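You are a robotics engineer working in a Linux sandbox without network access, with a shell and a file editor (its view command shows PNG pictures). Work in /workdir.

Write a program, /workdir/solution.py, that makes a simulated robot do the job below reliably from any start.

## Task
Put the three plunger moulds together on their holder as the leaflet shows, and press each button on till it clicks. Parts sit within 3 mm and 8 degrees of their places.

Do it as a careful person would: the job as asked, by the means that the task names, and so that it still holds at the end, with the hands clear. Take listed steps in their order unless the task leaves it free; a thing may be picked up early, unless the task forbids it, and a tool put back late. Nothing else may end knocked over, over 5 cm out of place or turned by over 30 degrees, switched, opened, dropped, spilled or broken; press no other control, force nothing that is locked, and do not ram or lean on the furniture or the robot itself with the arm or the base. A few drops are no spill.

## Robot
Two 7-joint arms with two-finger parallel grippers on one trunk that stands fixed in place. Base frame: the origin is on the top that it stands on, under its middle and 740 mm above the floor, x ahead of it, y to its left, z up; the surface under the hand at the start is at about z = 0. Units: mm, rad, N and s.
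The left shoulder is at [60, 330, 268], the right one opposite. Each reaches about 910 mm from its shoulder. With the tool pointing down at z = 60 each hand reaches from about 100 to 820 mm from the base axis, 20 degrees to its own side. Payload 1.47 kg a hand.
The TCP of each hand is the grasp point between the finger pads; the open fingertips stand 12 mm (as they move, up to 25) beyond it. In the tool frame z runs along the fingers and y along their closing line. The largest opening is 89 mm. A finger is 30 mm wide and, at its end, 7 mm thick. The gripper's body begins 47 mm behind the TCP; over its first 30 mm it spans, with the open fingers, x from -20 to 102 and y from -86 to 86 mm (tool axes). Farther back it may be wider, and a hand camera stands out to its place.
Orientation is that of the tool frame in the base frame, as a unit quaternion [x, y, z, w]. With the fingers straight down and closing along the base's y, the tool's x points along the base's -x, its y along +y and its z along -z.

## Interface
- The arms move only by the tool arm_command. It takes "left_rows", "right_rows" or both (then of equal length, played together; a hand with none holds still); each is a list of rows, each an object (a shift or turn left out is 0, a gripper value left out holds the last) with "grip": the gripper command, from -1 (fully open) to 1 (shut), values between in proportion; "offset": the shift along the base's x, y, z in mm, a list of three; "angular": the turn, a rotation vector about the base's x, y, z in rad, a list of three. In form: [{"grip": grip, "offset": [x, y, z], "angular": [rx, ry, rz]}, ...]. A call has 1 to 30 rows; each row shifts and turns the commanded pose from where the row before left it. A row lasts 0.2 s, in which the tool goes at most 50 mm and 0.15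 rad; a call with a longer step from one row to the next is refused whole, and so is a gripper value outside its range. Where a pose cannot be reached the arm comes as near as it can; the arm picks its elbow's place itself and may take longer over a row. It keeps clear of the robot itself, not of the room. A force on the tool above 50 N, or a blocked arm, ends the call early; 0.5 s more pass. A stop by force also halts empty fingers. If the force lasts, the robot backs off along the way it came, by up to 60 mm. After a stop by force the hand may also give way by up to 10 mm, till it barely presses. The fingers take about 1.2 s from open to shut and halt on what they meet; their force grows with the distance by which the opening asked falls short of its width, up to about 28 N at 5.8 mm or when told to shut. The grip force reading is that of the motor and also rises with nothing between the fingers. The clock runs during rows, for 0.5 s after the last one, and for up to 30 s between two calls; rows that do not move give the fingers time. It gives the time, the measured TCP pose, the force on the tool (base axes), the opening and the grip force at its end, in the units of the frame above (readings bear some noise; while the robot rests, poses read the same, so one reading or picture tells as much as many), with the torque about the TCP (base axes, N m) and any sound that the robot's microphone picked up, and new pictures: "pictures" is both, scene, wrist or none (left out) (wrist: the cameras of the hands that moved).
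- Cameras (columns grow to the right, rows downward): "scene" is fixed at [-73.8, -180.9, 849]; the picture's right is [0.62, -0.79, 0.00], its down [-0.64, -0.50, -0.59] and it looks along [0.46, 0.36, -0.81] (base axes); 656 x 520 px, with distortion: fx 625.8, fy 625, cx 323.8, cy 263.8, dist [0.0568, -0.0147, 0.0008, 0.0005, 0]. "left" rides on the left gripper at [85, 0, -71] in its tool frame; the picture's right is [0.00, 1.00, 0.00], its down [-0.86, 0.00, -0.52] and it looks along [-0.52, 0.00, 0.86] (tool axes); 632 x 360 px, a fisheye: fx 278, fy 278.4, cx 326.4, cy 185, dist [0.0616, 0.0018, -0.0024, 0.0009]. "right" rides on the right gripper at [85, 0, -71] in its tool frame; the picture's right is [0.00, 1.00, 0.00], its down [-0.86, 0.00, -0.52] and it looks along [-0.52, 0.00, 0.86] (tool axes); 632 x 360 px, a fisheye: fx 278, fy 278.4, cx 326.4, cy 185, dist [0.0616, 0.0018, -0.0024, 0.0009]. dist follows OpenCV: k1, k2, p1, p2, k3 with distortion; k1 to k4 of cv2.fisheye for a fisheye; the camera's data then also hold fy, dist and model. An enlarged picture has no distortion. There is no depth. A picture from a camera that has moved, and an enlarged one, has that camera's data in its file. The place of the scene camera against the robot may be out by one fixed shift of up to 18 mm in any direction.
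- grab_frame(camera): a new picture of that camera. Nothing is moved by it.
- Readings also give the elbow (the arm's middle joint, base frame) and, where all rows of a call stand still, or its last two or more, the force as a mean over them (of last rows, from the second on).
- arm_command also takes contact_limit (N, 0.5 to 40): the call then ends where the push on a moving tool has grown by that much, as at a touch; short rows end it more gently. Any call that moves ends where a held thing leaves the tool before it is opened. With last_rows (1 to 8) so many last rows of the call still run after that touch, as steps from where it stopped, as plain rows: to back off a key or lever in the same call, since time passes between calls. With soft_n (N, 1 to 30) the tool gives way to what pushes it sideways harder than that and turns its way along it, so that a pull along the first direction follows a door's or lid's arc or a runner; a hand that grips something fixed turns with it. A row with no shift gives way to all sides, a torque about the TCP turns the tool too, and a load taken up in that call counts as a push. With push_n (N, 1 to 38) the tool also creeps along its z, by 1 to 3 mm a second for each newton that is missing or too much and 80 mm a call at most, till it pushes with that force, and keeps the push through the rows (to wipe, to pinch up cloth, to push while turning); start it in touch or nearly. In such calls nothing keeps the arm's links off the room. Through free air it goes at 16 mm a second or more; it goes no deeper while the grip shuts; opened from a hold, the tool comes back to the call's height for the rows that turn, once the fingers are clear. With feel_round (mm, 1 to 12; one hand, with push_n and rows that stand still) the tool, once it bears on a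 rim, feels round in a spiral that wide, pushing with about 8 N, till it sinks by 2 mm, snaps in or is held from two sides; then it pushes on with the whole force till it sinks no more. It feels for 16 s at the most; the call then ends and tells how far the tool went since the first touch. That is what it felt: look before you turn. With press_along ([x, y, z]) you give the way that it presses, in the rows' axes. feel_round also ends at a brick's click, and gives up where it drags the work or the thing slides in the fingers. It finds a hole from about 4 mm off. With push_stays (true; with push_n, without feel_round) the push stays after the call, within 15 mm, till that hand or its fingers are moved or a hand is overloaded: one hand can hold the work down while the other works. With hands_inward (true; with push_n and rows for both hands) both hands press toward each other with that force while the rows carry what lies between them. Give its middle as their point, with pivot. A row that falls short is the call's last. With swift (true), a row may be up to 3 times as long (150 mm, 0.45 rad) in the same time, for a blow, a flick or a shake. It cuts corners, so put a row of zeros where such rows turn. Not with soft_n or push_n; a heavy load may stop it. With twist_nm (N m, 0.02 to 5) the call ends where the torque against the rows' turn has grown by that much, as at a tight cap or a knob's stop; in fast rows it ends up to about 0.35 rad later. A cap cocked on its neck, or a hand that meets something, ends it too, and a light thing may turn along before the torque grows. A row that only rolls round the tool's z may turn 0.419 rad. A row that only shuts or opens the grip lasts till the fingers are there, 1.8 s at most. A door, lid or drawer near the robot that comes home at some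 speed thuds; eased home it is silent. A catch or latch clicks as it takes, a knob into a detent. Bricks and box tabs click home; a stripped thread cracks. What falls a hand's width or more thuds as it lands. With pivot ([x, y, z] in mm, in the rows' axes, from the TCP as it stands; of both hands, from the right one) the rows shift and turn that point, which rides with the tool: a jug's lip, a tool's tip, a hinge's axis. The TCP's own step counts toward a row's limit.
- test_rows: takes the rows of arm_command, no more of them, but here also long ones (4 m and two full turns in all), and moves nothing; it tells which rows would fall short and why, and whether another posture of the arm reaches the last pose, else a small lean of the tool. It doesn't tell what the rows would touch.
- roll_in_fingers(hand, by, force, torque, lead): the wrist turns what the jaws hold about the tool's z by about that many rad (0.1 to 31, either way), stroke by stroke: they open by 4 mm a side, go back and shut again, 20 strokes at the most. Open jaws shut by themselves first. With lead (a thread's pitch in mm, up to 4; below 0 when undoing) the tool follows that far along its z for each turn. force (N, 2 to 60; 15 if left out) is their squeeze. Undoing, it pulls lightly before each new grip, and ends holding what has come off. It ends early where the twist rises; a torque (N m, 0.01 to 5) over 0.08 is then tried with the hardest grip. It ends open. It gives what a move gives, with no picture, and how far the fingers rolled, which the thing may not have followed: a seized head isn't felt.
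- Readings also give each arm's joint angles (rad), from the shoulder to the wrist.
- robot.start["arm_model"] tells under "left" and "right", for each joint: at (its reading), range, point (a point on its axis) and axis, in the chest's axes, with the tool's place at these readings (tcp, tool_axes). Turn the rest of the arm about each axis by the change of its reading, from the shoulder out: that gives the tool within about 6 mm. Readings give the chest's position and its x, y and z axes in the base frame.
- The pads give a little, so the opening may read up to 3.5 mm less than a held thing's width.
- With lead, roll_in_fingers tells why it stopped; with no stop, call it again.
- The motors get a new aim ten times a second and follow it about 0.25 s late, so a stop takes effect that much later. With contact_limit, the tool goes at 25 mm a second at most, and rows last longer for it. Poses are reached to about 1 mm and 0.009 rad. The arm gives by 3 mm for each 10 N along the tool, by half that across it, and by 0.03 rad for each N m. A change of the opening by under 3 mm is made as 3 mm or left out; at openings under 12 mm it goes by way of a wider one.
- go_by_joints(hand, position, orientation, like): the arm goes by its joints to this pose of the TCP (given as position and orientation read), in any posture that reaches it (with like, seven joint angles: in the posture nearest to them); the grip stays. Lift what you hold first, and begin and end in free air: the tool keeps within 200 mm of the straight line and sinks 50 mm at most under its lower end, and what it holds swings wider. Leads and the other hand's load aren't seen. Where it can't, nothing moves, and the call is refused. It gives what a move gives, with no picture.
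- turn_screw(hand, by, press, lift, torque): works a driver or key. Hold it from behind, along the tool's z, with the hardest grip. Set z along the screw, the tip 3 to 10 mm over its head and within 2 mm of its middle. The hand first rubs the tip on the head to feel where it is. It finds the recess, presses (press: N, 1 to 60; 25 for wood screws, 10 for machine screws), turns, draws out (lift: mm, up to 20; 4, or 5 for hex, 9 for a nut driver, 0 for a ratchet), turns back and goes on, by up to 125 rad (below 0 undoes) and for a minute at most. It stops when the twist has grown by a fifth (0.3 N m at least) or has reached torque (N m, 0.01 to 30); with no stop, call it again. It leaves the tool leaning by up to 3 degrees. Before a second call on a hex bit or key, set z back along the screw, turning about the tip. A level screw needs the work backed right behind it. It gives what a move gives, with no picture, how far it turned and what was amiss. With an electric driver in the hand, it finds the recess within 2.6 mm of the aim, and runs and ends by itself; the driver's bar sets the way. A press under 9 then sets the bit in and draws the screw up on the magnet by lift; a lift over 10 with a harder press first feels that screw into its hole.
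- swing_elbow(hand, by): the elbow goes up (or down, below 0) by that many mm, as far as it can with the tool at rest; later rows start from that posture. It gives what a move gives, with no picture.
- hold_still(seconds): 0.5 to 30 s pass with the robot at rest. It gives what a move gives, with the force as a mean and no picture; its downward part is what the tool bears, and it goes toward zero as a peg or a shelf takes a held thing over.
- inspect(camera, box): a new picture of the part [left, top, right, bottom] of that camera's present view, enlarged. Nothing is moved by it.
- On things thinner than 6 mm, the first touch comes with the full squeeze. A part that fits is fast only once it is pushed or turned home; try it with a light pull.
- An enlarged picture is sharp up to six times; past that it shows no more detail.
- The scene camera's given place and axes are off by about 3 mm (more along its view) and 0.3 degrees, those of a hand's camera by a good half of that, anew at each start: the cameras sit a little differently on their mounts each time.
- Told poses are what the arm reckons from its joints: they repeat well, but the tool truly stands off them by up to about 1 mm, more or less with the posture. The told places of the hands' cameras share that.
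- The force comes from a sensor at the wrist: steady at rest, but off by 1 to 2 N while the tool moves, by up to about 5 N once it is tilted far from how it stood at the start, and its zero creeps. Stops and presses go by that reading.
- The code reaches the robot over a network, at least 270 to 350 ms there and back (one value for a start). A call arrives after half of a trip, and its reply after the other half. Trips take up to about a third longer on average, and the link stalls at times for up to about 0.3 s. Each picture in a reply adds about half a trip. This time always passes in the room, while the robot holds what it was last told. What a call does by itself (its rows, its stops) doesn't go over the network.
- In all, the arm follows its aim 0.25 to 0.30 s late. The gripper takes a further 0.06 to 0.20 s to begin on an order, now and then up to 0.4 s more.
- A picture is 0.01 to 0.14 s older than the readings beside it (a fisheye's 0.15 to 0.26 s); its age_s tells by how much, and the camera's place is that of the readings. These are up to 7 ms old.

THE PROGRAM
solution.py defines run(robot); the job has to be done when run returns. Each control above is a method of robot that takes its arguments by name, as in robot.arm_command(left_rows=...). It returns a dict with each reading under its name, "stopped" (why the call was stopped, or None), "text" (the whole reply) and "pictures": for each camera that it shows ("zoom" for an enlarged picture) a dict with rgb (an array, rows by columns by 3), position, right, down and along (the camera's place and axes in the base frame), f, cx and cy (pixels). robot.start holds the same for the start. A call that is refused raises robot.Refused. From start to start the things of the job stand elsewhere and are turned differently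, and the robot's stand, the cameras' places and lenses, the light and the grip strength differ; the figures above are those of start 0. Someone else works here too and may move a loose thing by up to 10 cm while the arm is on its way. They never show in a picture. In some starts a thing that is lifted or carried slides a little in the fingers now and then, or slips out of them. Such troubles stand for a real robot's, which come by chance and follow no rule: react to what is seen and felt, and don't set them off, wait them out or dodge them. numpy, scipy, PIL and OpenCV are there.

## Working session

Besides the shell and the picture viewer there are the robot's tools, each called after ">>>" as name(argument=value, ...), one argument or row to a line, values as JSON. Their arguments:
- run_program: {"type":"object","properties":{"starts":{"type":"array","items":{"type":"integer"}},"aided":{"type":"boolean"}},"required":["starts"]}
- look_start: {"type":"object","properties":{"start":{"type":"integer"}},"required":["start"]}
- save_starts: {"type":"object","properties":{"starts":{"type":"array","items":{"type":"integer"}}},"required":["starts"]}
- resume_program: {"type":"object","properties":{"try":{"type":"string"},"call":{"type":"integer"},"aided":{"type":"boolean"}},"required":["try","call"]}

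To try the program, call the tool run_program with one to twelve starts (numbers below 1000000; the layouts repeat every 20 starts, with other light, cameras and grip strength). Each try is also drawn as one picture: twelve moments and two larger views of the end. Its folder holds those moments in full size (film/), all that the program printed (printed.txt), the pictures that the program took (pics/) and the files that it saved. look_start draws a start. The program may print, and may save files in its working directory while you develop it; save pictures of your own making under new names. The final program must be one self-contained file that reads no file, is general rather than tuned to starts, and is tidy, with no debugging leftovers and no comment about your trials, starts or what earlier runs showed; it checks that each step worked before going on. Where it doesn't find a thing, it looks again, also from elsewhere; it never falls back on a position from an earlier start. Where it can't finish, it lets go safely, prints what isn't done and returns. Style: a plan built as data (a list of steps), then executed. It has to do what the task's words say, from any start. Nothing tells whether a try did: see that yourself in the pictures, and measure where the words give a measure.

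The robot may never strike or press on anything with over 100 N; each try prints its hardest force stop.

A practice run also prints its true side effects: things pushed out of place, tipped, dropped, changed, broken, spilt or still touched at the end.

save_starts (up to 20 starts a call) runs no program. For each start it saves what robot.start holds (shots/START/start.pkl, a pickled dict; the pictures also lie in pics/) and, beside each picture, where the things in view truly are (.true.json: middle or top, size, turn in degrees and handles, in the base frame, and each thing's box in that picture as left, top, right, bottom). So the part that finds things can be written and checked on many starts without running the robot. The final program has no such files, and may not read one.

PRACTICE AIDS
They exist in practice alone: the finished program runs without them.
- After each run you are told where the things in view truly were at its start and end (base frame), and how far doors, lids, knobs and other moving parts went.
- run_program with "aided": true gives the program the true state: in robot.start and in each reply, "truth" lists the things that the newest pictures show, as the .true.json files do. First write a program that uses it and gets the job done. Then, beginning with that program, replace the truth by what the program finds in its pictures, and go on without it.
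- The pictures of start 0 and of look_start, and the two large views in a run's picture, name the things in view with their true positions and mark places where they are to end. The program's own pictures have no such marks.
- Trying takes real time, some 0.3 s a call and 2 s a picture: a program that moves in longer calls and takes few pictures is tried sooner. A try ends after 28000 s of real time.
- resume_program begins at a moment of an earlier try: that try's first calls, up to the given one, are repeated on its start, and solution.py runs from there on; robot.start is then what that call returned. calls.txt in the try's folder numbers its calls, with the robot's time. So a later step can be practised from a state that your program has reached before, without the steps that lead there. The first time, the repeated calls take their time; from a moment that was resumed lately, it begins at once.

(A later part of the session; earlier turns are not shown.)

View /workdir/pics/m0.png

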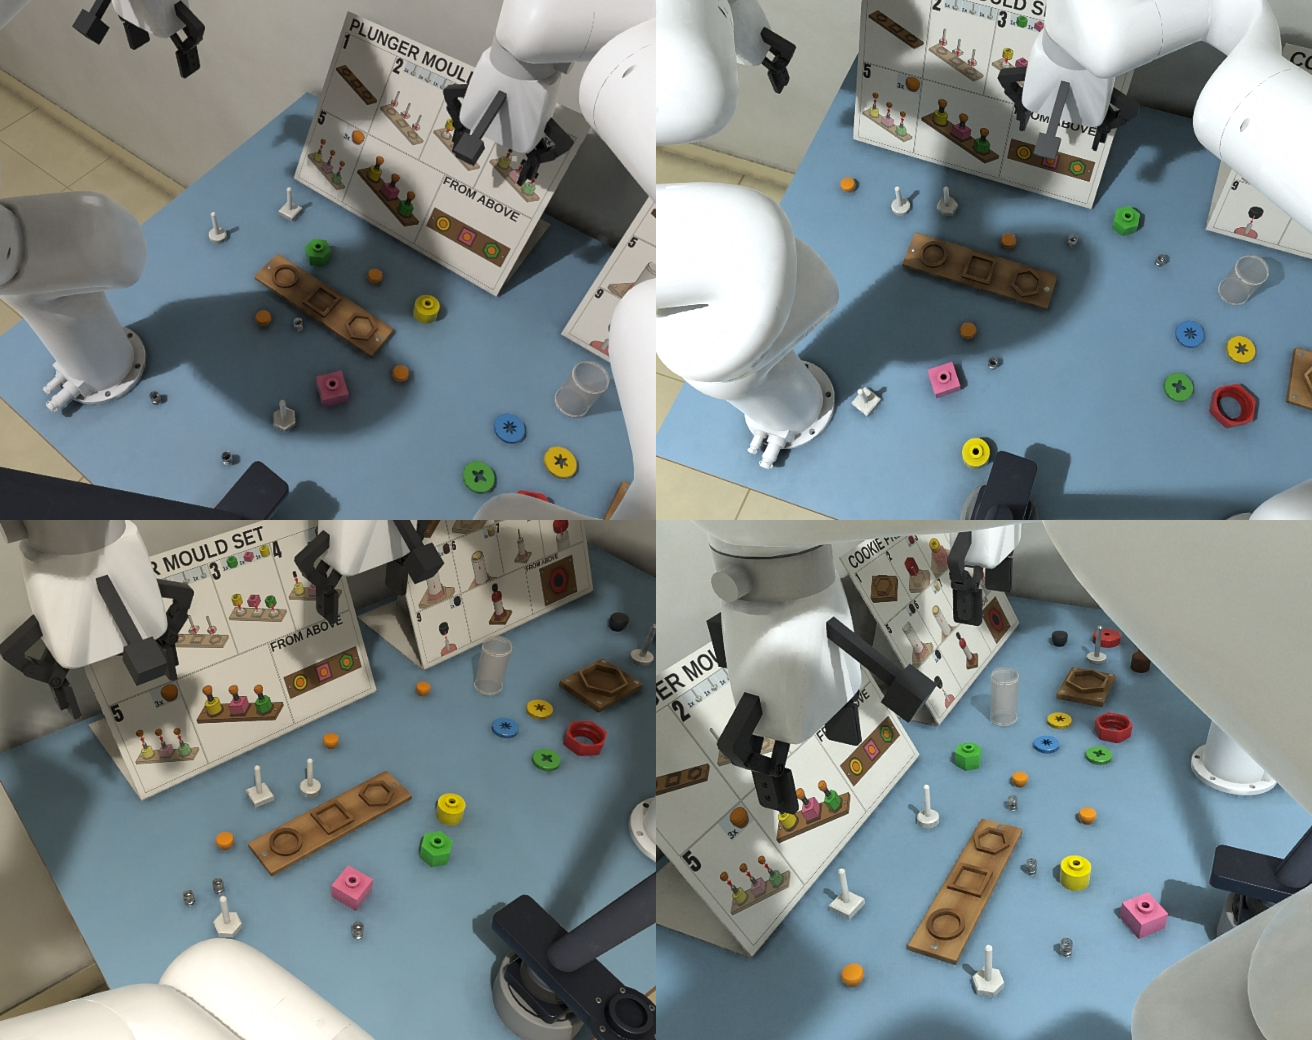

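View /workdir/pics/m4.png

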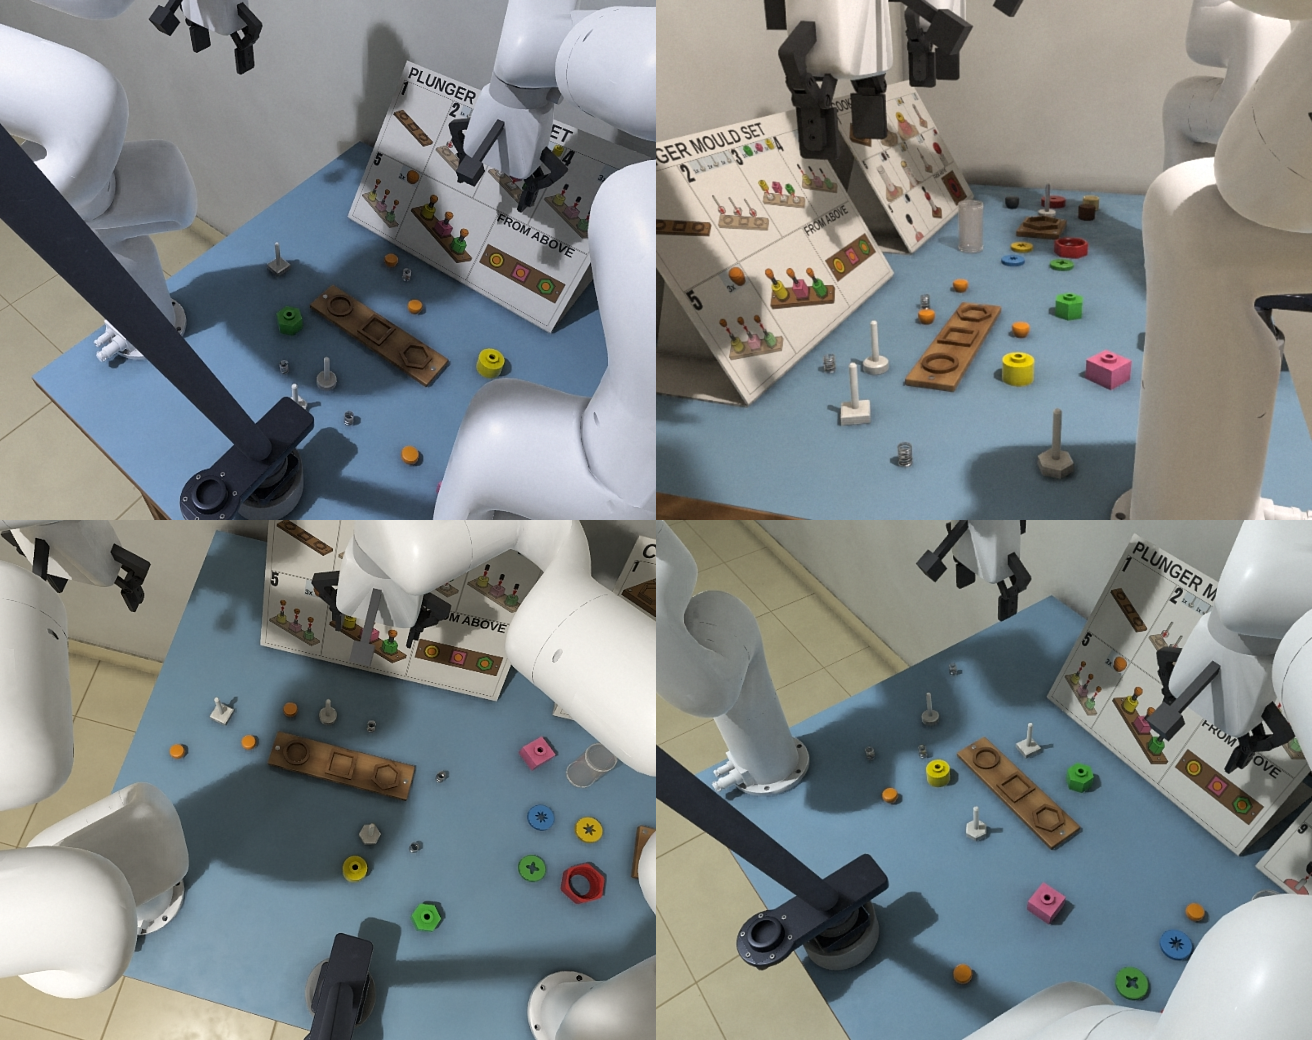

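View /workdir/pics/m8.png

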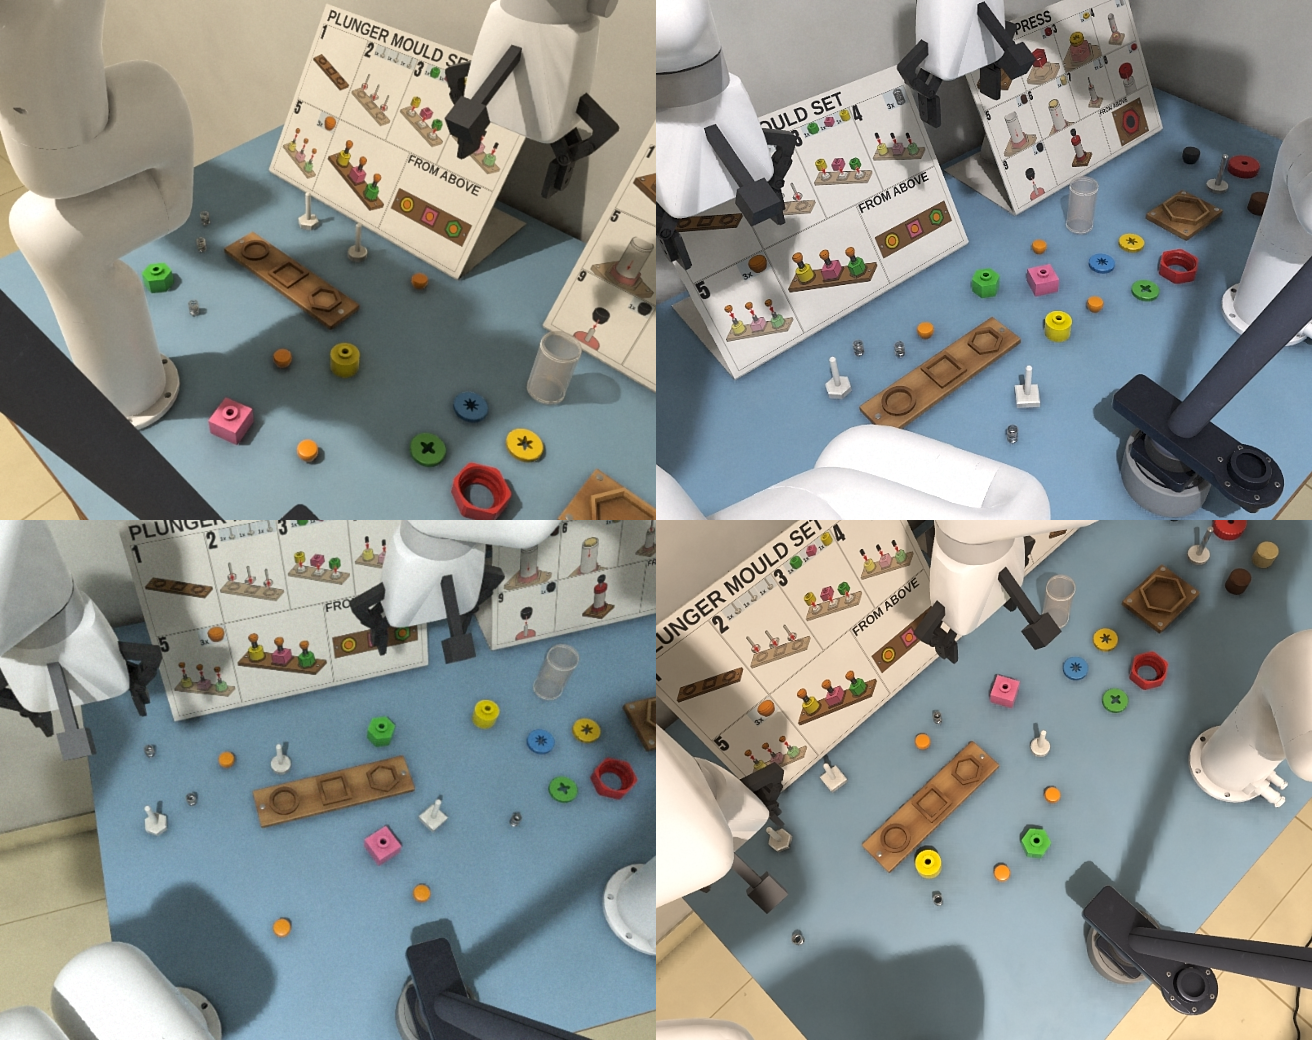

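View /workdir/pics/m12.png

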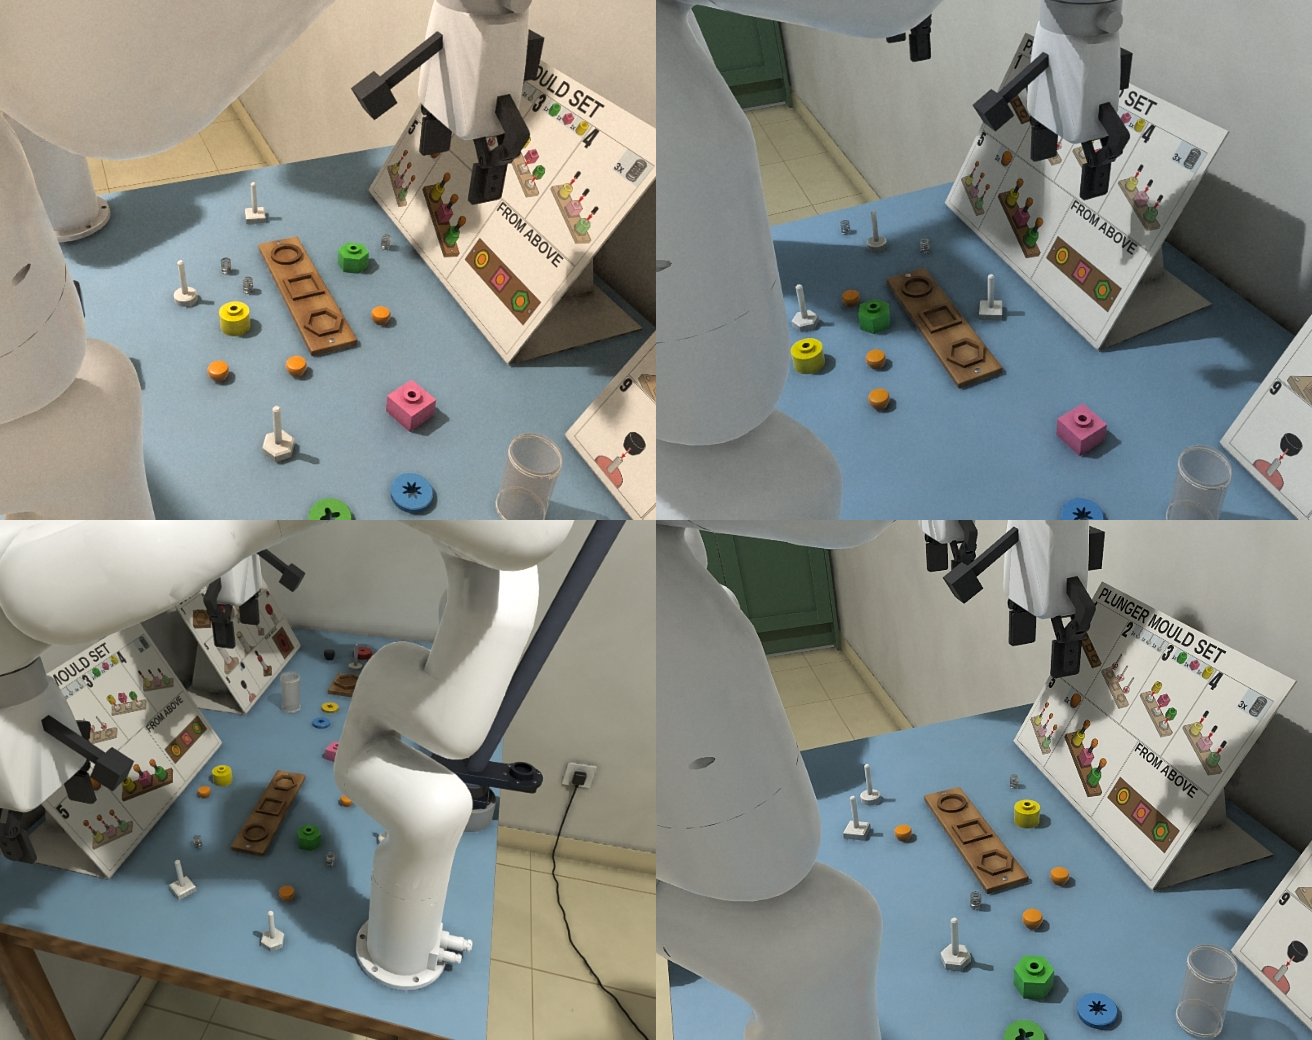

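View /workdir/pics/m16.png

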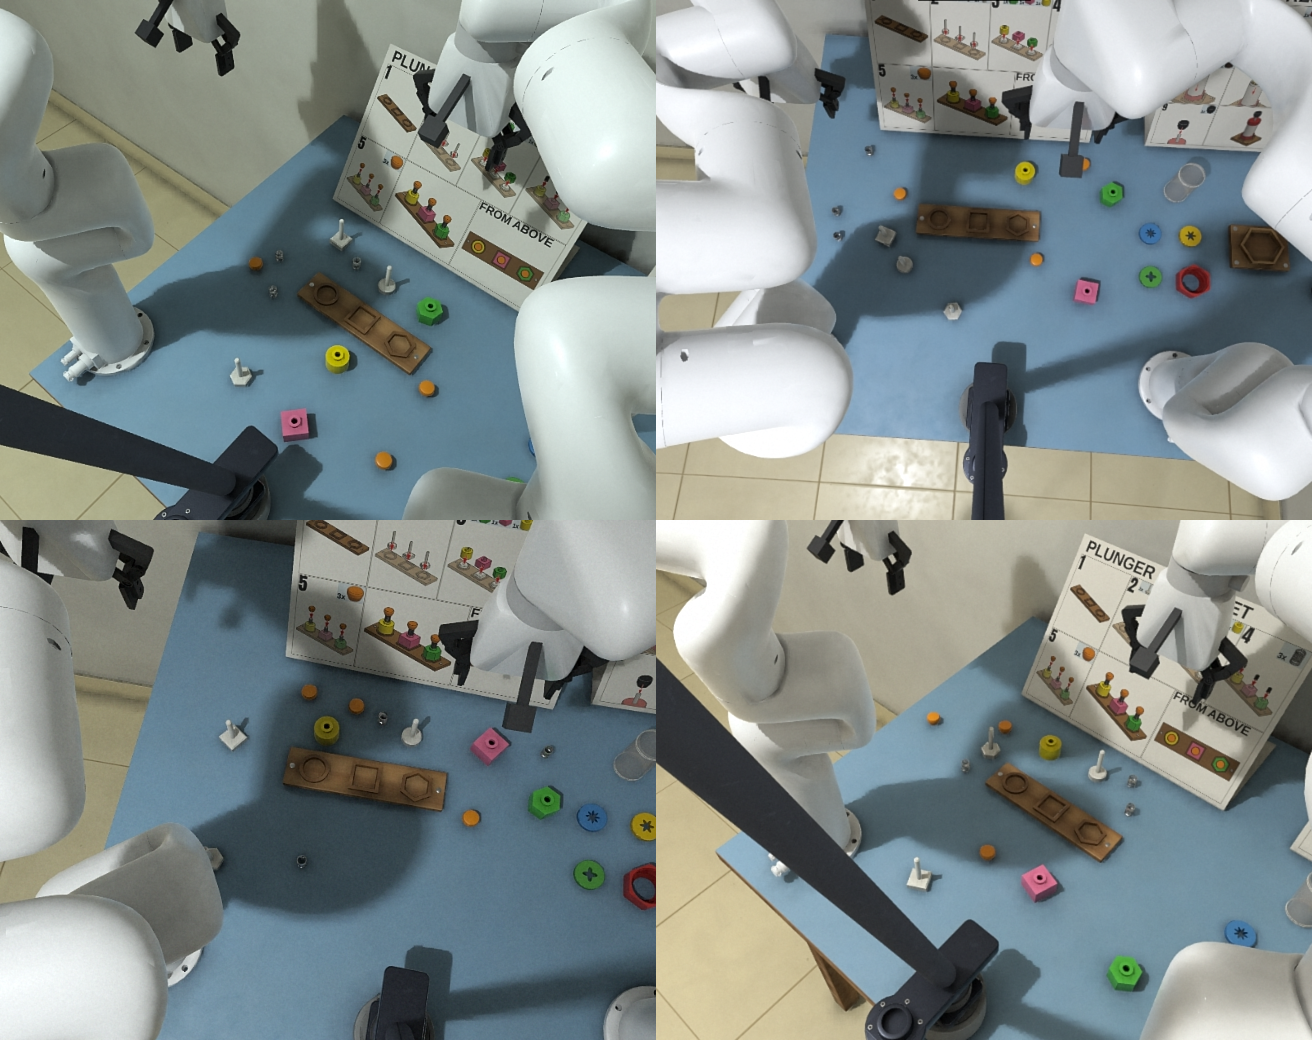

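```bash
cd /workdir; cat > truth.py <<'E'
import json,pickle,glob
def load(s):
    d=pickle.load(open(f'/workdir/shots/{s}/start.pkl','rb'))
    th={}
    for c in ['scene','left','right']:
        for t in json.load(open(f'/workdir/shots/{s}/pics/000_{c}.true.json'))['things']:
            th[(t['name'],tuple(t['centre']))]=t
    return d,list(th.values())
if __name__=='__main__':
  for s in range(20):
    d,th=load(s)
    print(s,'L',d['left_position'],d['left_orientation'],'R',d['right_position'],'chest',d['chest position'],'cam',d['pictures']['scene']['position'],d['pictures']['scene']['f'],d['pictures']['scene']['rgb'].shape,d['pictures']['left']['f'],d['pictures']['left']['rgb'].shape,d['pictures']['left']['model'], d['left_elbow'],d['right_elbow'])
    print('   ',' '.join(f"{t['name'].replace('mould ','').replace(' ','_')}({t['centre'][0]:.0f},{t['centre'][1]:.0f};{t['yaw']:.0f})" for t in sorted(th,key=lambda t:t['name']) if 'press' not in t['name']))
E
python3 truth.py
```

```text
0 L [367.1, 431.8, 325.3] [0.0, 1.0, 0.0, 0.0] R [535.7, 4.7, 259.0] chest [-0.1, 0.1, 268.1] cam [ -73.8 -180.9  849. ] 625.8 (520, 656, 3) 278.0 (360, 632, 3) fisheye [-8.2, 230.9, 540.0] [202.9, -263.9, 520.0]
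    hexagon_cup(413,204;88) hexagon_stamp(159,63;14) leaflet(622,140;-90) button(435,103;-148) button(263,193;-82) button(316,-27;-133) spring(70,226;-170) spring(287,143;-127) spring(69,86;9) round_cup(431,3;162) round_stamp(340,365;-35) square_cup(234,36;-37) square_stamp(460,303;-176)
1 L [413.2, 489.7, 258.0] [0.0, 1.0, -0.001, 0.0] R [457.9, 67.7, 259.3] chest [0.2, 0.2, 268.1] cam [ -89.   -15.2 1002.8] 696.0 (520, 656, 3) 278.0 (360, 632, 3) fisheye [59.0, 257.9, 557.1] [160.0, -237.0, 533.0]
    hexagon_cup(496,-55;-25) hexagon_stamp(435,226;-96) leaflet(603,211;-91) button(420,393;-31) button(404,112;-91) button(241,124;70) spring(436,16;-1) spring(446,-122;-154) spring(205,74;-149) round_cup(75,56;10) round_stamp(411,297;0) square_cup(158,132;-52) square_stamp(96,228;161)
2 L [380.0, 264.3, 329.6] [0.0, 1.0, 0.0, 0.001] R [390.2, -30.4, 311.2] chest [0.0, -0.1, 267.9] cam [-144.6  411.3  751.3] 696.0 (520, 656, 3) 278.0 (360, 632, 3) fisheye [40.2, 510.0, 504.1] [72.0, -316.2, 565.0]
    hexagon_cup(220,-40;-83) hexagon_stamp(281,240;-158) leaflet(624,31;-90) button(393,181;59) button(470,-47;70) button(484,-242;124) spring(182,116;5) spring(334,223;-122) spring(340,262;-71) round_cup(261,-102;163) round_stamp(410,32;78) square_cup(234,87;110) square_stamp(439,99;84)
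3 L [402.2, 228.5, 306.5] [0.0, 1.0, 0.0, 0.0] R [378.8, -99.0, 320.7] chest [-0.1, -0.1, 268.0] cam [113.4 614.7 638.5] 696.0 (520, 656, 3) 278.0 (360, 632, 3) fisheye [6.1, 388.8, 555.0] [45.0, -365.1, 562.9]
    hexagon_cup(442,-204;-171) hexagon_stamp(271,169;99) leaflet(621,18;-91) button(238,-136;152) button(352,-181;-121) button(410,215;-89) spring(343,-123;-143) spring(280,-11;-126) spring(205,97;-178) round_cup(225,-18;93) round_stamp(443,-54;-28) square_cup(133,21;-133) square_stamp(469,125;81)
4 L [349.3, 403.8, 338.7] [-0.001, 1.0, 0.0, 0.0] R [462.3, -24.6, 239.0] chest [-0.1, 0.2, 268.1] cam [-208.  -294.2  813.7] 619.8 (520, 656, 3) 278.0 (360, 632, 3) fisheye [-15.1, 193.0, 521.0] [132.9, -286.1, 552.8]
    hexagon_cup(215,158;-153) hexagon_stamp(109,46;117) leaflet(572,40;-90) button(434,116;128) button(374,22;-141) button(155,-123;-157) spring(423,75;176) spring(146,104;-9) spring(144,-25;44) round_cup(356,-129;115) round_stamp(172,42;-52) square_cup(153,-200;72) square_stamp(295,259;-96)
5 L [366.5, 282.3, 311.9] [0.0, 1.0, 0.001, 0.001] R [390.7, -28.8, 336.6] chest [0.1, -0.1, 268.0] cam [108.8 838.7 416.2] 696.0 (520, 656, 3) 278.0 (360, 632, 3) fisheye [28.9, 530.0, 485.9] [73.2, -314.0, 564.9]
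    hexagon_cup(218,-95;-56) hexagon_stamp(180,266;146) leaflet(615,36;-90) button(394,-142;-94) button(407,-17;-30) button(271,-9;-108) spring(425,-63;-88) spring(473,147;-103) spring(320,296;120) round_cup(250,107;65) round_stamp(421,129;-99) square_cup(147,79;58) square_stamp(400,233;-65)
6 L [377.8, 418.1, 315.9] [-0.001, 1.0, 0.0, 0.001] R [456.4, 78.9, 255.8] chest [-0.1, -0.1, 267.9] cam [ -6.5   7.8 991. ] 629.7 (520, 656, 3) 278.0 (360, 632, 3) fisheye [-6.0, 232.1, 541.1] [162.9, -230.9, 529.0]
    hexagon_cup(138,-96;-111) hexagon_stamp(242,16;-164) leaflet(621,76;-90) button(292,357;80) button(340,248;-115) button(415,199;59) spring(422,59;109) spring(366,-71;122) spring(239,-56;-142) round_cup(180,25;-74) round_stamp(423,135;-39) square_cup(446,-214;136) square_stamp(378,308;-101)
7 L [413.9, 208.5, 247.5] [-0.002, 1.0, -0.001, 0.001] R [428.2, -173.9, 262.3] chest [-0.1, -0.1, 268.1] cam [ -67.8 -398.   809.4] 627.1 (520, 656, 3) 278.0 (360, 632, 3) fisheye [27.1, 374.1, 561.0] [88.0, -428.9, 547.0]
    hexagon_cup(435,-9;-150) hexagon_stamp(246,18;-100) leaflet(618,-44;-90) button(397,-276;-42) button(177,151;26) button(93,-149;12) spring(270,194;164) spring(199,245;-49) spring(430,324;33) round_cup(262,138;-135) round_stamp(328,253;-12) square_cup(244,-141;-76) square_stamp(417,95;-7)
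8 L [67.8, 730.4, 313.5] [-0.001, 1.0, 0.0, 0.0] R [388.2, 52.1, 318.7] chest [-0.0, -0.1, 267.9] cam [-119.9 -209.1  674.9] 652.5 (520, 656, 3) 278.0 (360, 632, 3) fisheye [57.0, 303.1, 563.9] [111.1, -273.1, 555.9]
    hexagon_cup(200,469;-66) hexagon_stamp(457,416;-149) button(472,194;-110) button(228,227;-10) button(156,105;-139) spring(339,540;147) spring(293,488;160) spring(201,384;24) round_cup(281,165;-76) round_stamp(456,304;-97) square_cup(118,196;108) square_stamp(145,573;66)
9 L [361.9, 288.6, 319.9] [0.0, 1.0, 0.0, 0.0] R [389.6, -34.9, 327.1] chest [-0.1, -0.2, 268.1] cam [-180.7  455.3  736.2] 696.0 (520, 656, 3) 278.0 (360, 632, 3) fisheye [5.1, 511.1, 497.9] [70.0, -317.9, 565.2]
    hexagon_cup(378,-67;-90) hexagon_stamp(369,208;-49) leaflet(572,90;-90) button(385,-193;8) button(237,-157;132) button(367,61;44) spring(363,110;-14) spring(159,93;71) spring(404,150;90) round_cup(242,-81;-141) round_stamp(249,268;-92) square_cup(324,-135;155) square_stamp(190,36;141)
10 L [350.9, 301.1, 324.4] [0.0, 1.0, 0.0, -0.001] R [385.2, -72.4, 291.9] chest [0.1, 0.1, 268.0] cam [-91.  173.7 948.1] 696.0 (520, 656, 3) 278.0 (360, 632, 3) fisheye [-7.9, 515.0, 491.0] [53.0, -339.1, 565.1]
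    hexagon_cup(419,-56;114) hexagon_stamp(358,304;24) leaflet(622,40;-90) button(157,-35;-80) button(160,163;-69) button(434,185;-175) spring(479,296;-93) spring(381,248;-122) spring(228,-202;41) round_cup(407,-222;-36) round_stamp(407,107;-62) square_cup(237,-3;19) square_stamp(263,-88;28)
11 L [378.5, 266.3, 291.4] [0.0, 1.0, 0.0, 0.0] R [380.1, -95.5, 307.9] chest [0.0, 0.2, 268.0] cam [ 70.3 205.6 961.9] 658.3 (520, 656, 3) 278.0 (360, 632, 3) fisheye [-25.0, 406.9, 543.0] [46.0, -362.0, 564.0]
    hexagon_cup(188,-23;128) hexagon_stamp(465,237;157) leaflet(617,7;-90) button(193,43;-154) button(221,-97;158) button(427,-21;104) spring(232,136;176) spring(334,312;157) spring(440,-67;-140) round_cup(279,109;-165) round_stamp(289,-145;85) square_cup(394,-174;-154) square_stamp(481,117;-6)
12 L [343.4, 187.4, 337.0] [0.001, 1.0, -0.001, 0.0] R [440.1, -142.9, 272.9] chest [0.0, -0.3, 268.0] cam [ 132.1 -652.1  602.4] 696.0 (520, 656, 3) 278.0 (360, 632, 3) fisheye [17.1, 457.0, 534.0] [94.0, -390.1, 557.9]
    hexagon_cup(429,76;60) hexagon_stamp(237,-194;151) leaflet(622,40;-90) button(418,-45;67) button(202,-71;15) button(289,-94;-72) spring(257,121;162) spring(489,99;86) spring(274,69;104) round_cup(241,7;-97) round_stamp(192,80;-36) square_cup(387,-196;109) square_stamp(331,237;168)
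13 L [460.5, 392.3, 256.1] [0.0, 1.0, 0.0, 0.0] R [458.8, -58.6, 250.4] chest [0.2, 0.0, 268.1] cam [  55.8 -617.5  607.3] 696.0 (520, 656, 3) 278.0 (360, 632, 3) fisheye [58.1, 262.9, 558.0] [111.1, -296.2, 559.0]
    hexagon_cup(268,82;-85) hexagon_stamp(187,124;-38) leaflet(584,113;-88) button(242,8;-21) button(255,138;2) button(222,-56;35) spring(306,316;-80) spring(395,208;-60) round_cup(170,48;64) round_stamp(335,254;155) square_cup(400,-203;99) square_stamp(414,30;61)
14 L [423.4, 482.1, 280.7] [0.001, 1.0, 0.0, 0.0] R [385.2, 69.6, 339.9] chest [0.1, 0.1, 268.0] cam [ 31.5 836.9 667.8] 562.7 (520, 656, 3) 278.0 (360, 632, 3) fisheye [49.9, 278.2, 561.3] [118.9, -262.2, 552.2]
    hexagon_cup(250,153;-91) hexagon_stamp(238,366;-110) leaflet(624,113;-91) button(246,281;-120) button(214,30;111) button(482,80;97) spring(201,192;-22) spring(69,210;-87) spring(431,212;-113) round_cup(469,26;-95) round_stamp(121,115;161) square_cup(272,-118;-14) square_stamp(407,311;146)
15 L [397.2, 236.3, 319.4] [0.0, 1.0, 0.0, 0.0] R [387.0, -61.4, 314.0] chest [0.1, 0.1, 268.1] cam [  47.3 -675.3  603.3] 688.4 (520, 656, 3) 278.0 (360, 632, 3) fisheye [74.1, 507.0, 507.1] [55.9, -332.1, 566.0]
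    hexagon_cup(299,-231;3) hexagon_stamp(235,-163;177) leaflet(608,48;-91) button(254,80;75) button(341,-148;-64) button(410,-92;-91) spring(122,-107;172) spring(292,-91;-34) spring(456,135;-110) round_cup(433,45;-172) round_stamp(239,192;-1) square_cup(63,-98;-44) square_stamp(197,117;-124)
16 L [445.9, 461.0, 275.8] [-0.001, 1.0, 0.001, 0.0] R [490.4, 3.9, 317.3] chest [0.1, 0.1, 268.1] cam [-112.2 -236.4  886.7] 608.2 (520, 656, 3) 278.0 (360, 632, 3) fisheye [62.0, 276.7, 561.0] [161.0, -267.0, 541.2]
    hexagon_cup(425,-38;77) hexagon_stamp(142,124;98) leaflet(622,40;-90) button(315,255;1) button(176,-126;-65) button(308,-112;155) spring(429,117;-149) spring(290,191;167) spring(354,233;-120) round_cup(258,24;32) round_stamp(425,48;103) square_cup(134,6;137) square_stamp(454,173;-3)
17 L [437.3, 318.9, 244.3] [0.0, 1.0, 0.0, -0.001] R [384.6, -73.7, 319.6] chest [0.2, 0.2, 268.1] cam [ 26.7  13.9 978.6] 523.7 (520, 656, 3) 278.0 (360, 632, 3) fisheye [32.0, 193.0, 531.1] [51.1, -340.0, 564.9]
    hexagon_cup(414,-212;94) hexagon_stamp(167,75;-53) leaflet(622,40;-90) button(475,-159;120) button(275,-74;-29) button(389,196;-147) spring(475,266;-174) spring(295,305;-33) spring(345,315;-101) round_cup(448,-44;64) round_stamp(249,173;-14) square_cup(218,-168;-9) square_stamp(303,215;-20)
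18 L [379.5, 412.7, 343.0] [-0.001, 1.0, 0.0, 0.0] R [388.6, -46.8, 277.7] chest [0.0, -0.1, 268.0] cam [-15.   88.9 975. ] 696.0 (520, 656, 3) 278.0 (360, 632, 3) fisheye [-14.0, 253.0, 546.1] [65.0, -322.0, 566.1]
    hexagon_cup(349,-169;-90) hexagon_stamp(183,284;135) leaflet(611,32;-92) button(308,-69;46) button(455,122;-4) button(467,197;49) spring(202,157;-15) spring(443,79;-147) spring(432,-168;-40) round_cup(406,159;8) round_stamp(422,32;-71) square_cup(423,-83;-37) square_stamp(372,296;54)
19 L [379.7, 502.2, 248.4] [0.0, 1.0, 0.0, 0.0] R [462.4, 8.6, 256.5] chest [-0.1, -0.1, 267.9] cam [-196.2 -223.3  840.7] 631.3 (520, 656, 3) 278.0 (360, 632, 3) fisheye [28.9, 267.0, 557.1] [143.8, -271.0, 548.0]
    hexagon_cup(183,-151;95) hexagon_stamp(376,249;31) leaflet(622,90;-90) button(209,112;-115) button(434,264;-149) button(365,377;172) spring(477,22;-148) spring(318,256;32) spring(423,-8;82) round_cup(445,170;-155) round_stamp(455,77;-152) square_cup(217,18;71) square_stamp(108,159;118)
```

```bash
cd /workdir; cat > solution.py <<'E'
import numpy as np
from scipy.spatial.transform import Rotation as Rot
from PIL import Image
import pickle
def down(yaw, pitch=0.0):
    return Rot.from_euler('z',yaw,degrees=True)*Rot.from_euler('y',pitch,degrees=True)*Rot.from_quat([0,1,0,0])
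def run(robot):
    st={'r':robot.start}
    def move(h,p,R,grip=None,**kw):
        r=st['r']
        p0=np.array(r[h+'_position']);R0=Rot.from_quat(r[h+'_orientation'])
        d=np.array(p)-p0;w=(R*R0.inv()).as_rotvec()
        n=int(max(np.linalg.norm(d)/40,np.linalg.norm(w)/0.14))+1
        rows=[{'offset':list(d/n),'angular':list(w/n)} for i in range(n)]
        if grip is not None: rows[0]['grip']=grip
        r=robot.arm_command(**{h+'_rows':rows},**kw); st['r']=r
        print(h,p,r[h+'_position'],np.degrees((R*Rot.from_quat(r[h+'_orientation']).inv()).as_rotvec()).round(2),r['stopped'],r['time_s'])
        return r
    def zoom(c,box,name):
        r=robot.inspect(camera=c,box=box)
        p=r['pictures']['zoom']
        print(name,{k:(v if k!='rgb' else v.shape) for k,v in p.items()}, list(r.keys()))
        print(r['text'])
        Image.fromarray(p['rgb']).save(name+'.png')
    r=move('left',[420,200,260],down(0,-25),pictures='both')
    print(r['text'])
    r=move('right',[400,-150,300],down(0))
    r=move('left',[420,140,230],down(0,-25),pictures='both')
    zoom('left',[100,0,532,360],'leaf_l')
    zoom('scene',[294,9,450,160],'leaf1')
    zoom('scene',[420,60,600,200],'leaf2')
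    zoom('scene',[294,100,450,250],'leaf3')
    zoom('scene',[400,160,560,300],'leaf4')
    zoom('scene',[245,230,405,370],'holder')
    r=move('left',[340,200,150],down(0,0),pictures='both')
    zoom('left',[216,0,416,150],'z1')
    zoom('left',[266,0,366,100],'z2')
    r=move('left',[340,365,150],down(0,0),pictures='both')
    zoom('left',[266,100,386,220],'z3')
    r=robot.grab_frame(camera='left'); print(r['text'],r.keys())
    r=robot.test_rows(left_rows=[{'offset':[-270,-140,-120]},{'angular':[0,0,1.5]},{'angular':[0,0,1.5]},{'angular':[0,0,-3]},{'angular':[0,0,-3]}]); print(r['text'],r.keys())
E
```

```text
(no output)
```

>>> run_program(
  starts=[0],
  aided=true,
)

```text
start 0: the program ran to its end; ended at 18 s after 16 calls; force stops 0; side effects: none; picture: runs/002_start0/film.png
truly, at the start (base frame, mm): round stamp middle [340.0, 365.0, 32.0], turned -35.0 degrees; round mould cup middle [431.0, 3.0, 15.0], turned 162.0 degrees; mould spring middle [70.0, 226.0, 10.0], turned -170.0 degrees; square stamp middle [460.0, 303.0, 32.0], turned -176.0 degrees; square mould cup middle [234.0, 36.0, 15.0], turned -37.0 degrees; mould spring middle [287.0, 143.0, 10.0], turned -127.0 degrees; hexagon stamp middle [159.0, 63.0, 32.0], turned 14.0 degrees; hexagon mould cup middle [413.0, 204.0, 15.0], turned 88.0 degrees; mould spring middle [69.0, 86.0, 10.0], turned 9.0 degrees; mould button middle [435.0, 103.0, 8.0], turned -148.0 degrees; mould button middle [263.0, 193.0, 8.0], turned -82.0 degrees; mould button middle [316.0, -27.0, 8.0], turned -133.0 degrees; leaflet middle [622.0, 140.0, 133.0], turned -90.0 degrees; press barrel middle [433.0, -240.0, 44.0], turned -90.0 degrees; press die middle [343.0, -190.0, 4.0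], turned -90.0 degrees; press die middle [343.0, -265.0, 4.0], turned -90.0 degrees
truly, at the end (base frame, mm): round stamp middle [340.0, 365.0, 32.0], turned -35.0 degrees; round mould cup middle [431.0, 3.0, 15.0], turned 162.0 degrees; mould spring middle [70.0, 226.0, 10.0], turned -170.0 degrees; square stamp middle [460.0, 303.0, 32.0], turned -176.0 degrees; square mould cup middle [234.0, 36.0, 15.0], turned -37.0 degrees; mould spring middle [287.0, 143.0, 10.0], turned -127.0 degrees; hexagon stamp middle [159.0, 63.0, 32.0], turned 14.0 degrees; hexagon mould cup middle [413.0, 204.0, 15.0], turned 88.0 degrees; mould spring middle [69.0, 86.0, 10.0], turned 9.0 degrees; mould button middle [435.0, 103.0, 8.0], turned -148.0 degrees; mould button middle [263.0, 193.0, 8.0], turned -82.0 degrees; mould button middle [316.0, -27.0, 8.0], turned -133.0 degrees; press barrel middle [433.0, -240.0, 44.0], turned -90.0 degrees; press die middle [343.0, -190.0, 4.0], turned -90.0 degrees; press die middle [343.0, -265.0, 4.0], turned -90.0 degrees; press die middle [258.0, -190.0, 4.0], turned -90.0 degrees
truth', 'pictures']
3.48 times; it has an f, cx and cy of its own
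leaf4 {'position': array([ -73.8, -180.9,  849. ]), 'right': array([ 0.6151, -0.7884,  0.    ]), 'down': array([-0.6383, -0.498 , -0.587 ]), 'along': array([ 0.4628,  0.3611, -0.8096]), 'f': 2330.6, 'cx': -249.8, 'cy': 386.0, 'age_s': 0.119, 'rgb': (521, 656, 3)} ['stopped', 'text', '3.72 times; it has an f, cx and cy of its own', 'truth', 'pictures']
3.72 times; it has an f, cx and cy of its own
holder {'position': array([ -73.8, -180.9,  849. ]), 'right': array([ 0.6151, -0.7884,  0.    ]), 'down': array([-0.6383, -0.498 , -0.587 ]), 'along': array([ 0.4628,  0.3611, -0.8096]), 'f': 2329.3, 'cx': 323.5, 'cy': 125.8, 'age_s': 0.106, 'rgb': (521, 656, 3)} ['stopped', 'text', '3.72 times; it has an f, cx and cy of its own', 'truth', 'pictures']
3.72 times; it has an f, cx and cy of its own
left [340, 200, 150] [339.4, 200.4, 149.8] [0.   0.   0.23] None 12.3
z1 {'position': array([254.4, 200.2, 220.6]), 'right': array([0.0034, 1.    , 0.0031]), 'down': array([ 0.8566, -0.0045,  0.5161]), 'along': array([ 0.5161,  0.001 , -0.8566]), 'f': 738.7, 'cx': 351.6, 'cy': 656.7, 'age_s': 0.174, 'rgb': (632, 632, 3)} ['stopped', 'text', '2.66 times; it has an f, cx and cy of its own', 'truth', 'pictures']
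2.66 times; it has an f, cx and cy of its own
z2 {'position': array([254.4, 200.2, 220.6]), 'right': array([0.0034, 1.    , 0.0032]), 'down': array([ 0.8563, -0.0046,  0.5164]), 'along': array([ 0.5164,  0.001 , -0.8563]), 'f': 1389.6, 'cx': 377.0, 'cy': 1067.1, 'age_s': 0.158, 'rgb': (632, 632, 3)} ['stopped', 'text', '5.00 times; it has an f, cx and cy of its own', 'truth', 'pictures']
5.00 times; it has an f, cx and cy of its own
left [340, 365, 150] [340.6, 365.2, 149.5] [ 0.23 -0.11 -0.34] None 16.2
z3 {'position': array([255.2, 364.8, 220.4]), 'right': array([-0.0039,  1.    , -0.    ]), 'down': array([0.8567, 0.0033, 0.5158]), 'along': array([ 0.5158,  0.0019, -0.8567]), 'f': 1407.6, 'cx': 318.0, 'cy': 449.5, 'age_s': 0.184, 'rgb': (632, 632, 3)} ['stopped', 'text', '5.06 times; it has an f, cx and cy of its own', 'truth', 'pictures']
5.06 times; it has an f, cx and cy of its own
taken dict_keys(['stopped', 'text', 'taken', 'truth', 'pictures'])
left hand would fall short: row 1, 2, 3, 4, 5 (row 1: the arm would meet the robot's body; short by 209.0 mm and 0.0 rad; no clear posture reaches the last pose from here) dict_keys(['stopped', 'text', 'left hand would fall short', 'truth', 'pictures'])
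```

```bash
cd /workdir; ls runs/002_start0 runs/002_start0/*/; cut -c1-400 runs/002_start0/printed.txt | head -60; cat runs/002_start0/calls.txt | cut -c1-200
```

```text
runs/002_start0:
calls.txt
film
film.png
holder.png
leaf1.png
leaf2.png
leaf3.png
leaf4.png
leaf_l.png
pics
printed.txt
solution.py
z1.png
z2.png
z3.png

runs/002_start0/film/:
00_0s.png
01_0s.png
02_2s.png
03_2s.png
04_6s.png
05_6s.png
06_12s.png
07_12s.png
08_16s.png
09_16s.png
10_18s.png
11_18s.png

runs/002_start0/pics/:
000_left.json
000_left.png
000_right.json
000_right.png
000_scene.json
000_scene.png
001_left.json
001_left.png
001_scene.json
001_scene.png
003_left.json
003_left.png
003_scene.json
003_scene.png
004_zoom.json
004_zoom.png
005_zoom.json
005_zoom.png
006_zoom.json
006_zoom.png
007_zoom.json
007_zoom.png
008_zoom.json
008_zoom.png
009_zoom.json
009_zoom.png
010_left.json
010_left.png
010_scene.json
010_scene.png
011_zoom.json
011_zoom.png
012_zoom.json
012_zoom.png
013_left.json
013_left.png
013_scene.json
013_scene.png
014_zoom.json
014_zoom.png
015_left.json
015_left.png
left [420, 200, 260] [420.3, 200.2, 259.9] [ 0.05  0.07 -0.22] None 2.1
time_s: 2.1
left_position: [420.3, 200.2, 259.9]
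left_orientation: [-0.002, 0.976, 0.0, 0.217]
left_contact_force: [-0.2, -0.1, -0.4]
left_torque: [0.04, -0.07, -0.02]
left_grip_width: 88.8
left_gripper_force: 0.0
left_joint angles: [-0.593, -0.97, 0.862, 2.588, 0.782, 0.942, 2.936]
left_elbow: [-102.0, 173.2, 462.0]
right_position: [535.8, 4.7, 259.0]
right_orientation: [0.0, 1.0, 0.0, 0.001]
right_contact_force: [-0.1, -0.1, -0.3]
right_torque: [0.01, -0.01, 0.0]
right_grip_width: 88.8
right_gripper_force: 0.1
right_joint angles: [0.307, 0.391, 0.386, 1.471, -0.15, 1.307, -2.435]
right_elbow: [202.9, -263.9, 520.0]
left joints allow a turn about the tool's z of: [6.283, -0.175]
chest position: [-0.1, 0.1, 268.1]
chest axes: [[1.0, 0.0, 0.0], [0.0, 1.0, 0.0], [0.0, 0.0, 1.0]]
right [400, -150, 300] [400.0, -150.2, 299.8] [-0.11  0.23  0.  ] None 4.6
left [420, 140, 230] [419.9, 139.3, 230.1] [-0.22 -0.04 -0.05] None 5.8
leaf_l {'position': array([313.1, 139.5, 257.8]), 'right': array([3.0e-04, 1.0e+00, 2.2e-03]), 'down': array([ 0.5579, -0.002 ,  0.83  ]), 'along': array([ 0.83  ,  0.0009, -0.5579]), 'f': 286.4, 'cx': 338.6, 'cy': 325.8, 'age_s': 0.175, 'rgb': (632, 632, 3)} ['stopped', 'text', '1.03 times; it has an f, cx and cy of its own', 'truth', 'pictures']
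1.03 times; it has an f, cx and cy of its own
leaf1 {'position': array([ -73.8, -180.9,  849. ]), 'right': array([ 0.6151, -0.7884,  0.    ]), 'down': array([-0.6383, -0.498 , -0.587 ]), 'along': array([ 0.4628,  0.3611, -0.8096]), 'f': 2181.0, 'cx': 160.7, 'cy': 882.0, 'age_s': 0.11, 'rgb': (521, 656, 3)} ['stopped', 'text', '3.49 times; it has an f, cx and cy of its own', 'truth', 'pictures']
3.49 times; it has an f, cx and cy of its own
leaf2 {'position': array([ -73.8, -180.9,  849. ]), 'right': array([ 0.6151, -0.7884,  0.    ]), 'down': array([-0.6383, -0.498 , -0.587 ]), 'along': array([ 0.4628,  0.3611, -0.8096]), 'f': 2312.4, 'cx': -353.2, 'cy': 751.8, 'age_s': 0.104, 'rgb': (521, 656, 3)} ['stopped', 'text', '3.70 times; it has an f, cx and cy of its own', 'truth', 'pictures']
3.70 times; it has an f, cx and cy of its own
leaf3 {'position': array([ -73.8, -180.9,  849. ]), 'right': array([ 0.6151, -0.7884,  0.    ]), 'down': array([-0.6383, -0.498 , -0.587 ]), 'along': array([ 0.4628,  0.3611, -0.8096]), 'f': 2178.6, 'cx': 160.6, 'cy': 569.0, 'age_s': 0.088, 'rgb': (521, 656, 3)} ['stopped', 'text', '3.48 times; it has an f, cx and cy of its own', 'truth', 'pictures']
3.48 times; it has an f, cx and cy of its own
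leaf4 {'position': array([ -73.8, -180.9,  849. ]), 'right': array([ 0.6151, -0.7884,  0.    ]), 'down': array([-0.6383, -0.498 , -0.587 ]), 'along': array([ 0.4628,  0.3611, -0.8096]), 'f': 2330.6, 'cx': -249.8, 'cy': 386.0, 'age_s': 0.119, 'rgb': (521, 656, 3)} ['stopped', 'text', '3.72 times; it has an f, cx and cy of its own', 'truth', 'pictures']
3.72 times; it has an f, cx and cy of its own
holder {'position': array([ -73.8, -180.9,  849. ]), 'right': array([ 0.6151, -0.7884,  0.    ]), 'down': array([-0.6383, -0.498 , -0.587 ]), 'along': array([ 0.4628,  0.3611, -0.8096]), 'f': 2329.3, 'cx': 323.5, 'cy': 125.8, 'age_s': 0.106, 'rgb': (521, 656, 3)} ['stopped', 'text', '3.72 times; it has an f, cx and cy of its own', 'truth', 'pictures']
3.72 times; it has an f, cx and cy of its own
left [340, 200, 150] [339.4, 200.4, 149.8] [0.   0.   0.23] None 12.3
z1 {'position': array([254.4, 200.2, 220.6]), 'right': array([0.0034, 1.    , 0.0031]), 'down': array([ 0.8566, -0.0045,  0.5161]), 'along': array([ 0.5161,  0.001 , -0.8566]), 'f': 738.7, 'cx': 351.6, 'cy': 656.7, 'age_s': 0.174, 'rgb': (632, 632, 3)} ['stopped', 'text', '2.66 times; it has an f, cx and cy of its own', 'truth', 'pictures']
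2.66 times; it has an f, cx and cy of its own
z2 {'position': array([254.4, 200.2, 220.6]), 'right': array([0.0034, 1.    , 0.0032]), 'down': array([ 0.8563, -0.0046,  0.5164]), 'along': array([ 0.5164,  0.001 , -0.8563]), 'f': 1389.6, 'cx': 377.0, 'cy': 1067.1, 'age_s': 0.158, 'rgb': (632, 632, 3)} ['stopped', 'text', '5.00 times; it has an f, cx and cy of its own', 'truth', 'pictures']
5.00 times; it has an f, cx and cy of its own
left [340, 365, 150] [340.6, 365.2, 149.5] [ 0.23 -0.11 -0.34] None 16.2
z3 {'position': array([255.2, 364.8, 220.4]), 'right': array([-0.0039,  1.    , -0.    ]), 'down': array([0.8567, 0.0033, 0.5158]), 'along': array([ 0.5158,  0.0019, -0.8567]), 'f': 1407.6, 'cx': 318.0, 'cy': 449.5, 'age_s': 0.184, 'rgb': (632, 632, 3)} ['stopped', 'text', '5.06 times; it has an f, cx and cy of its own', 'truth', 'pictures']
5.06 times; it has an f, cx and cy of its own
taken dict_keys(['stopped', 'text', 'taken', 'truth', 'pictures'])
left hand would fall short: row 1, 2, 3, 4, 5 (row 1: the arm would meet the robot's body; short by 209.0 mm and 0.0 rad; no clear posture reaches the last pose from here) dict_keys(['stopped', 'text', 'left hand would fall short', 'truth', 'pictures'])
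1 2.1 s arm_command
2 4.6 s arm_command
3 5.8 s arm_command
4 6.5 s inspect
5 7.3 s inspect
6 8.0 s inspect
7 8.7 s inspect
8 9.4 s inspect
9 10.2 s inspect
10 12.3 s arm_command
11 12.9 s inspect
12 13.7 s inspect
13 16.2 s arm_command
14 16.9 s inspect
15 17.7 s grab_frame
16 18.1 s test_rows
```

```bash
cd /workdir; cat > mont.py <<'E'
import sys
from PIL import Image
def mont(files,out,cols=2,scale=1.0):
    ims=[Image.open(f).convert('RGB') if isinstance(f,str) else Image.fromarray(f) for f in files]
    ims=[i.resize((int(i.width*scale),int(i.height*scale)),Image.LANCZOS) if scale!=1 else i for i in ims]
    w=max(i.width for i in ims);h=max(i.height for i in ims)
    W=Image.new('RGB',(w*cols,h*((len(ims)+cols-1)//cols)))
    for k,i in enumerate(ims): W.paste(i,((k%cols)*w,(k//cols)*h))
    W.save(out)
if __name__=='__main__':
    mont(sys.argv[4:],sys.argv[1],int(sys.argv[2]),float(sys.argv[3]))
E
cd runs/002_start0; python3 ../../mont.py ../../pics/a.png 2 1 leaf1.png leaf2.png leaf3.png leaf4.png;  python3 ../../mont.py ../../pics/b.png 2 1 holder.png z1.png z2.png z3.png
```

```text
(no output)
```

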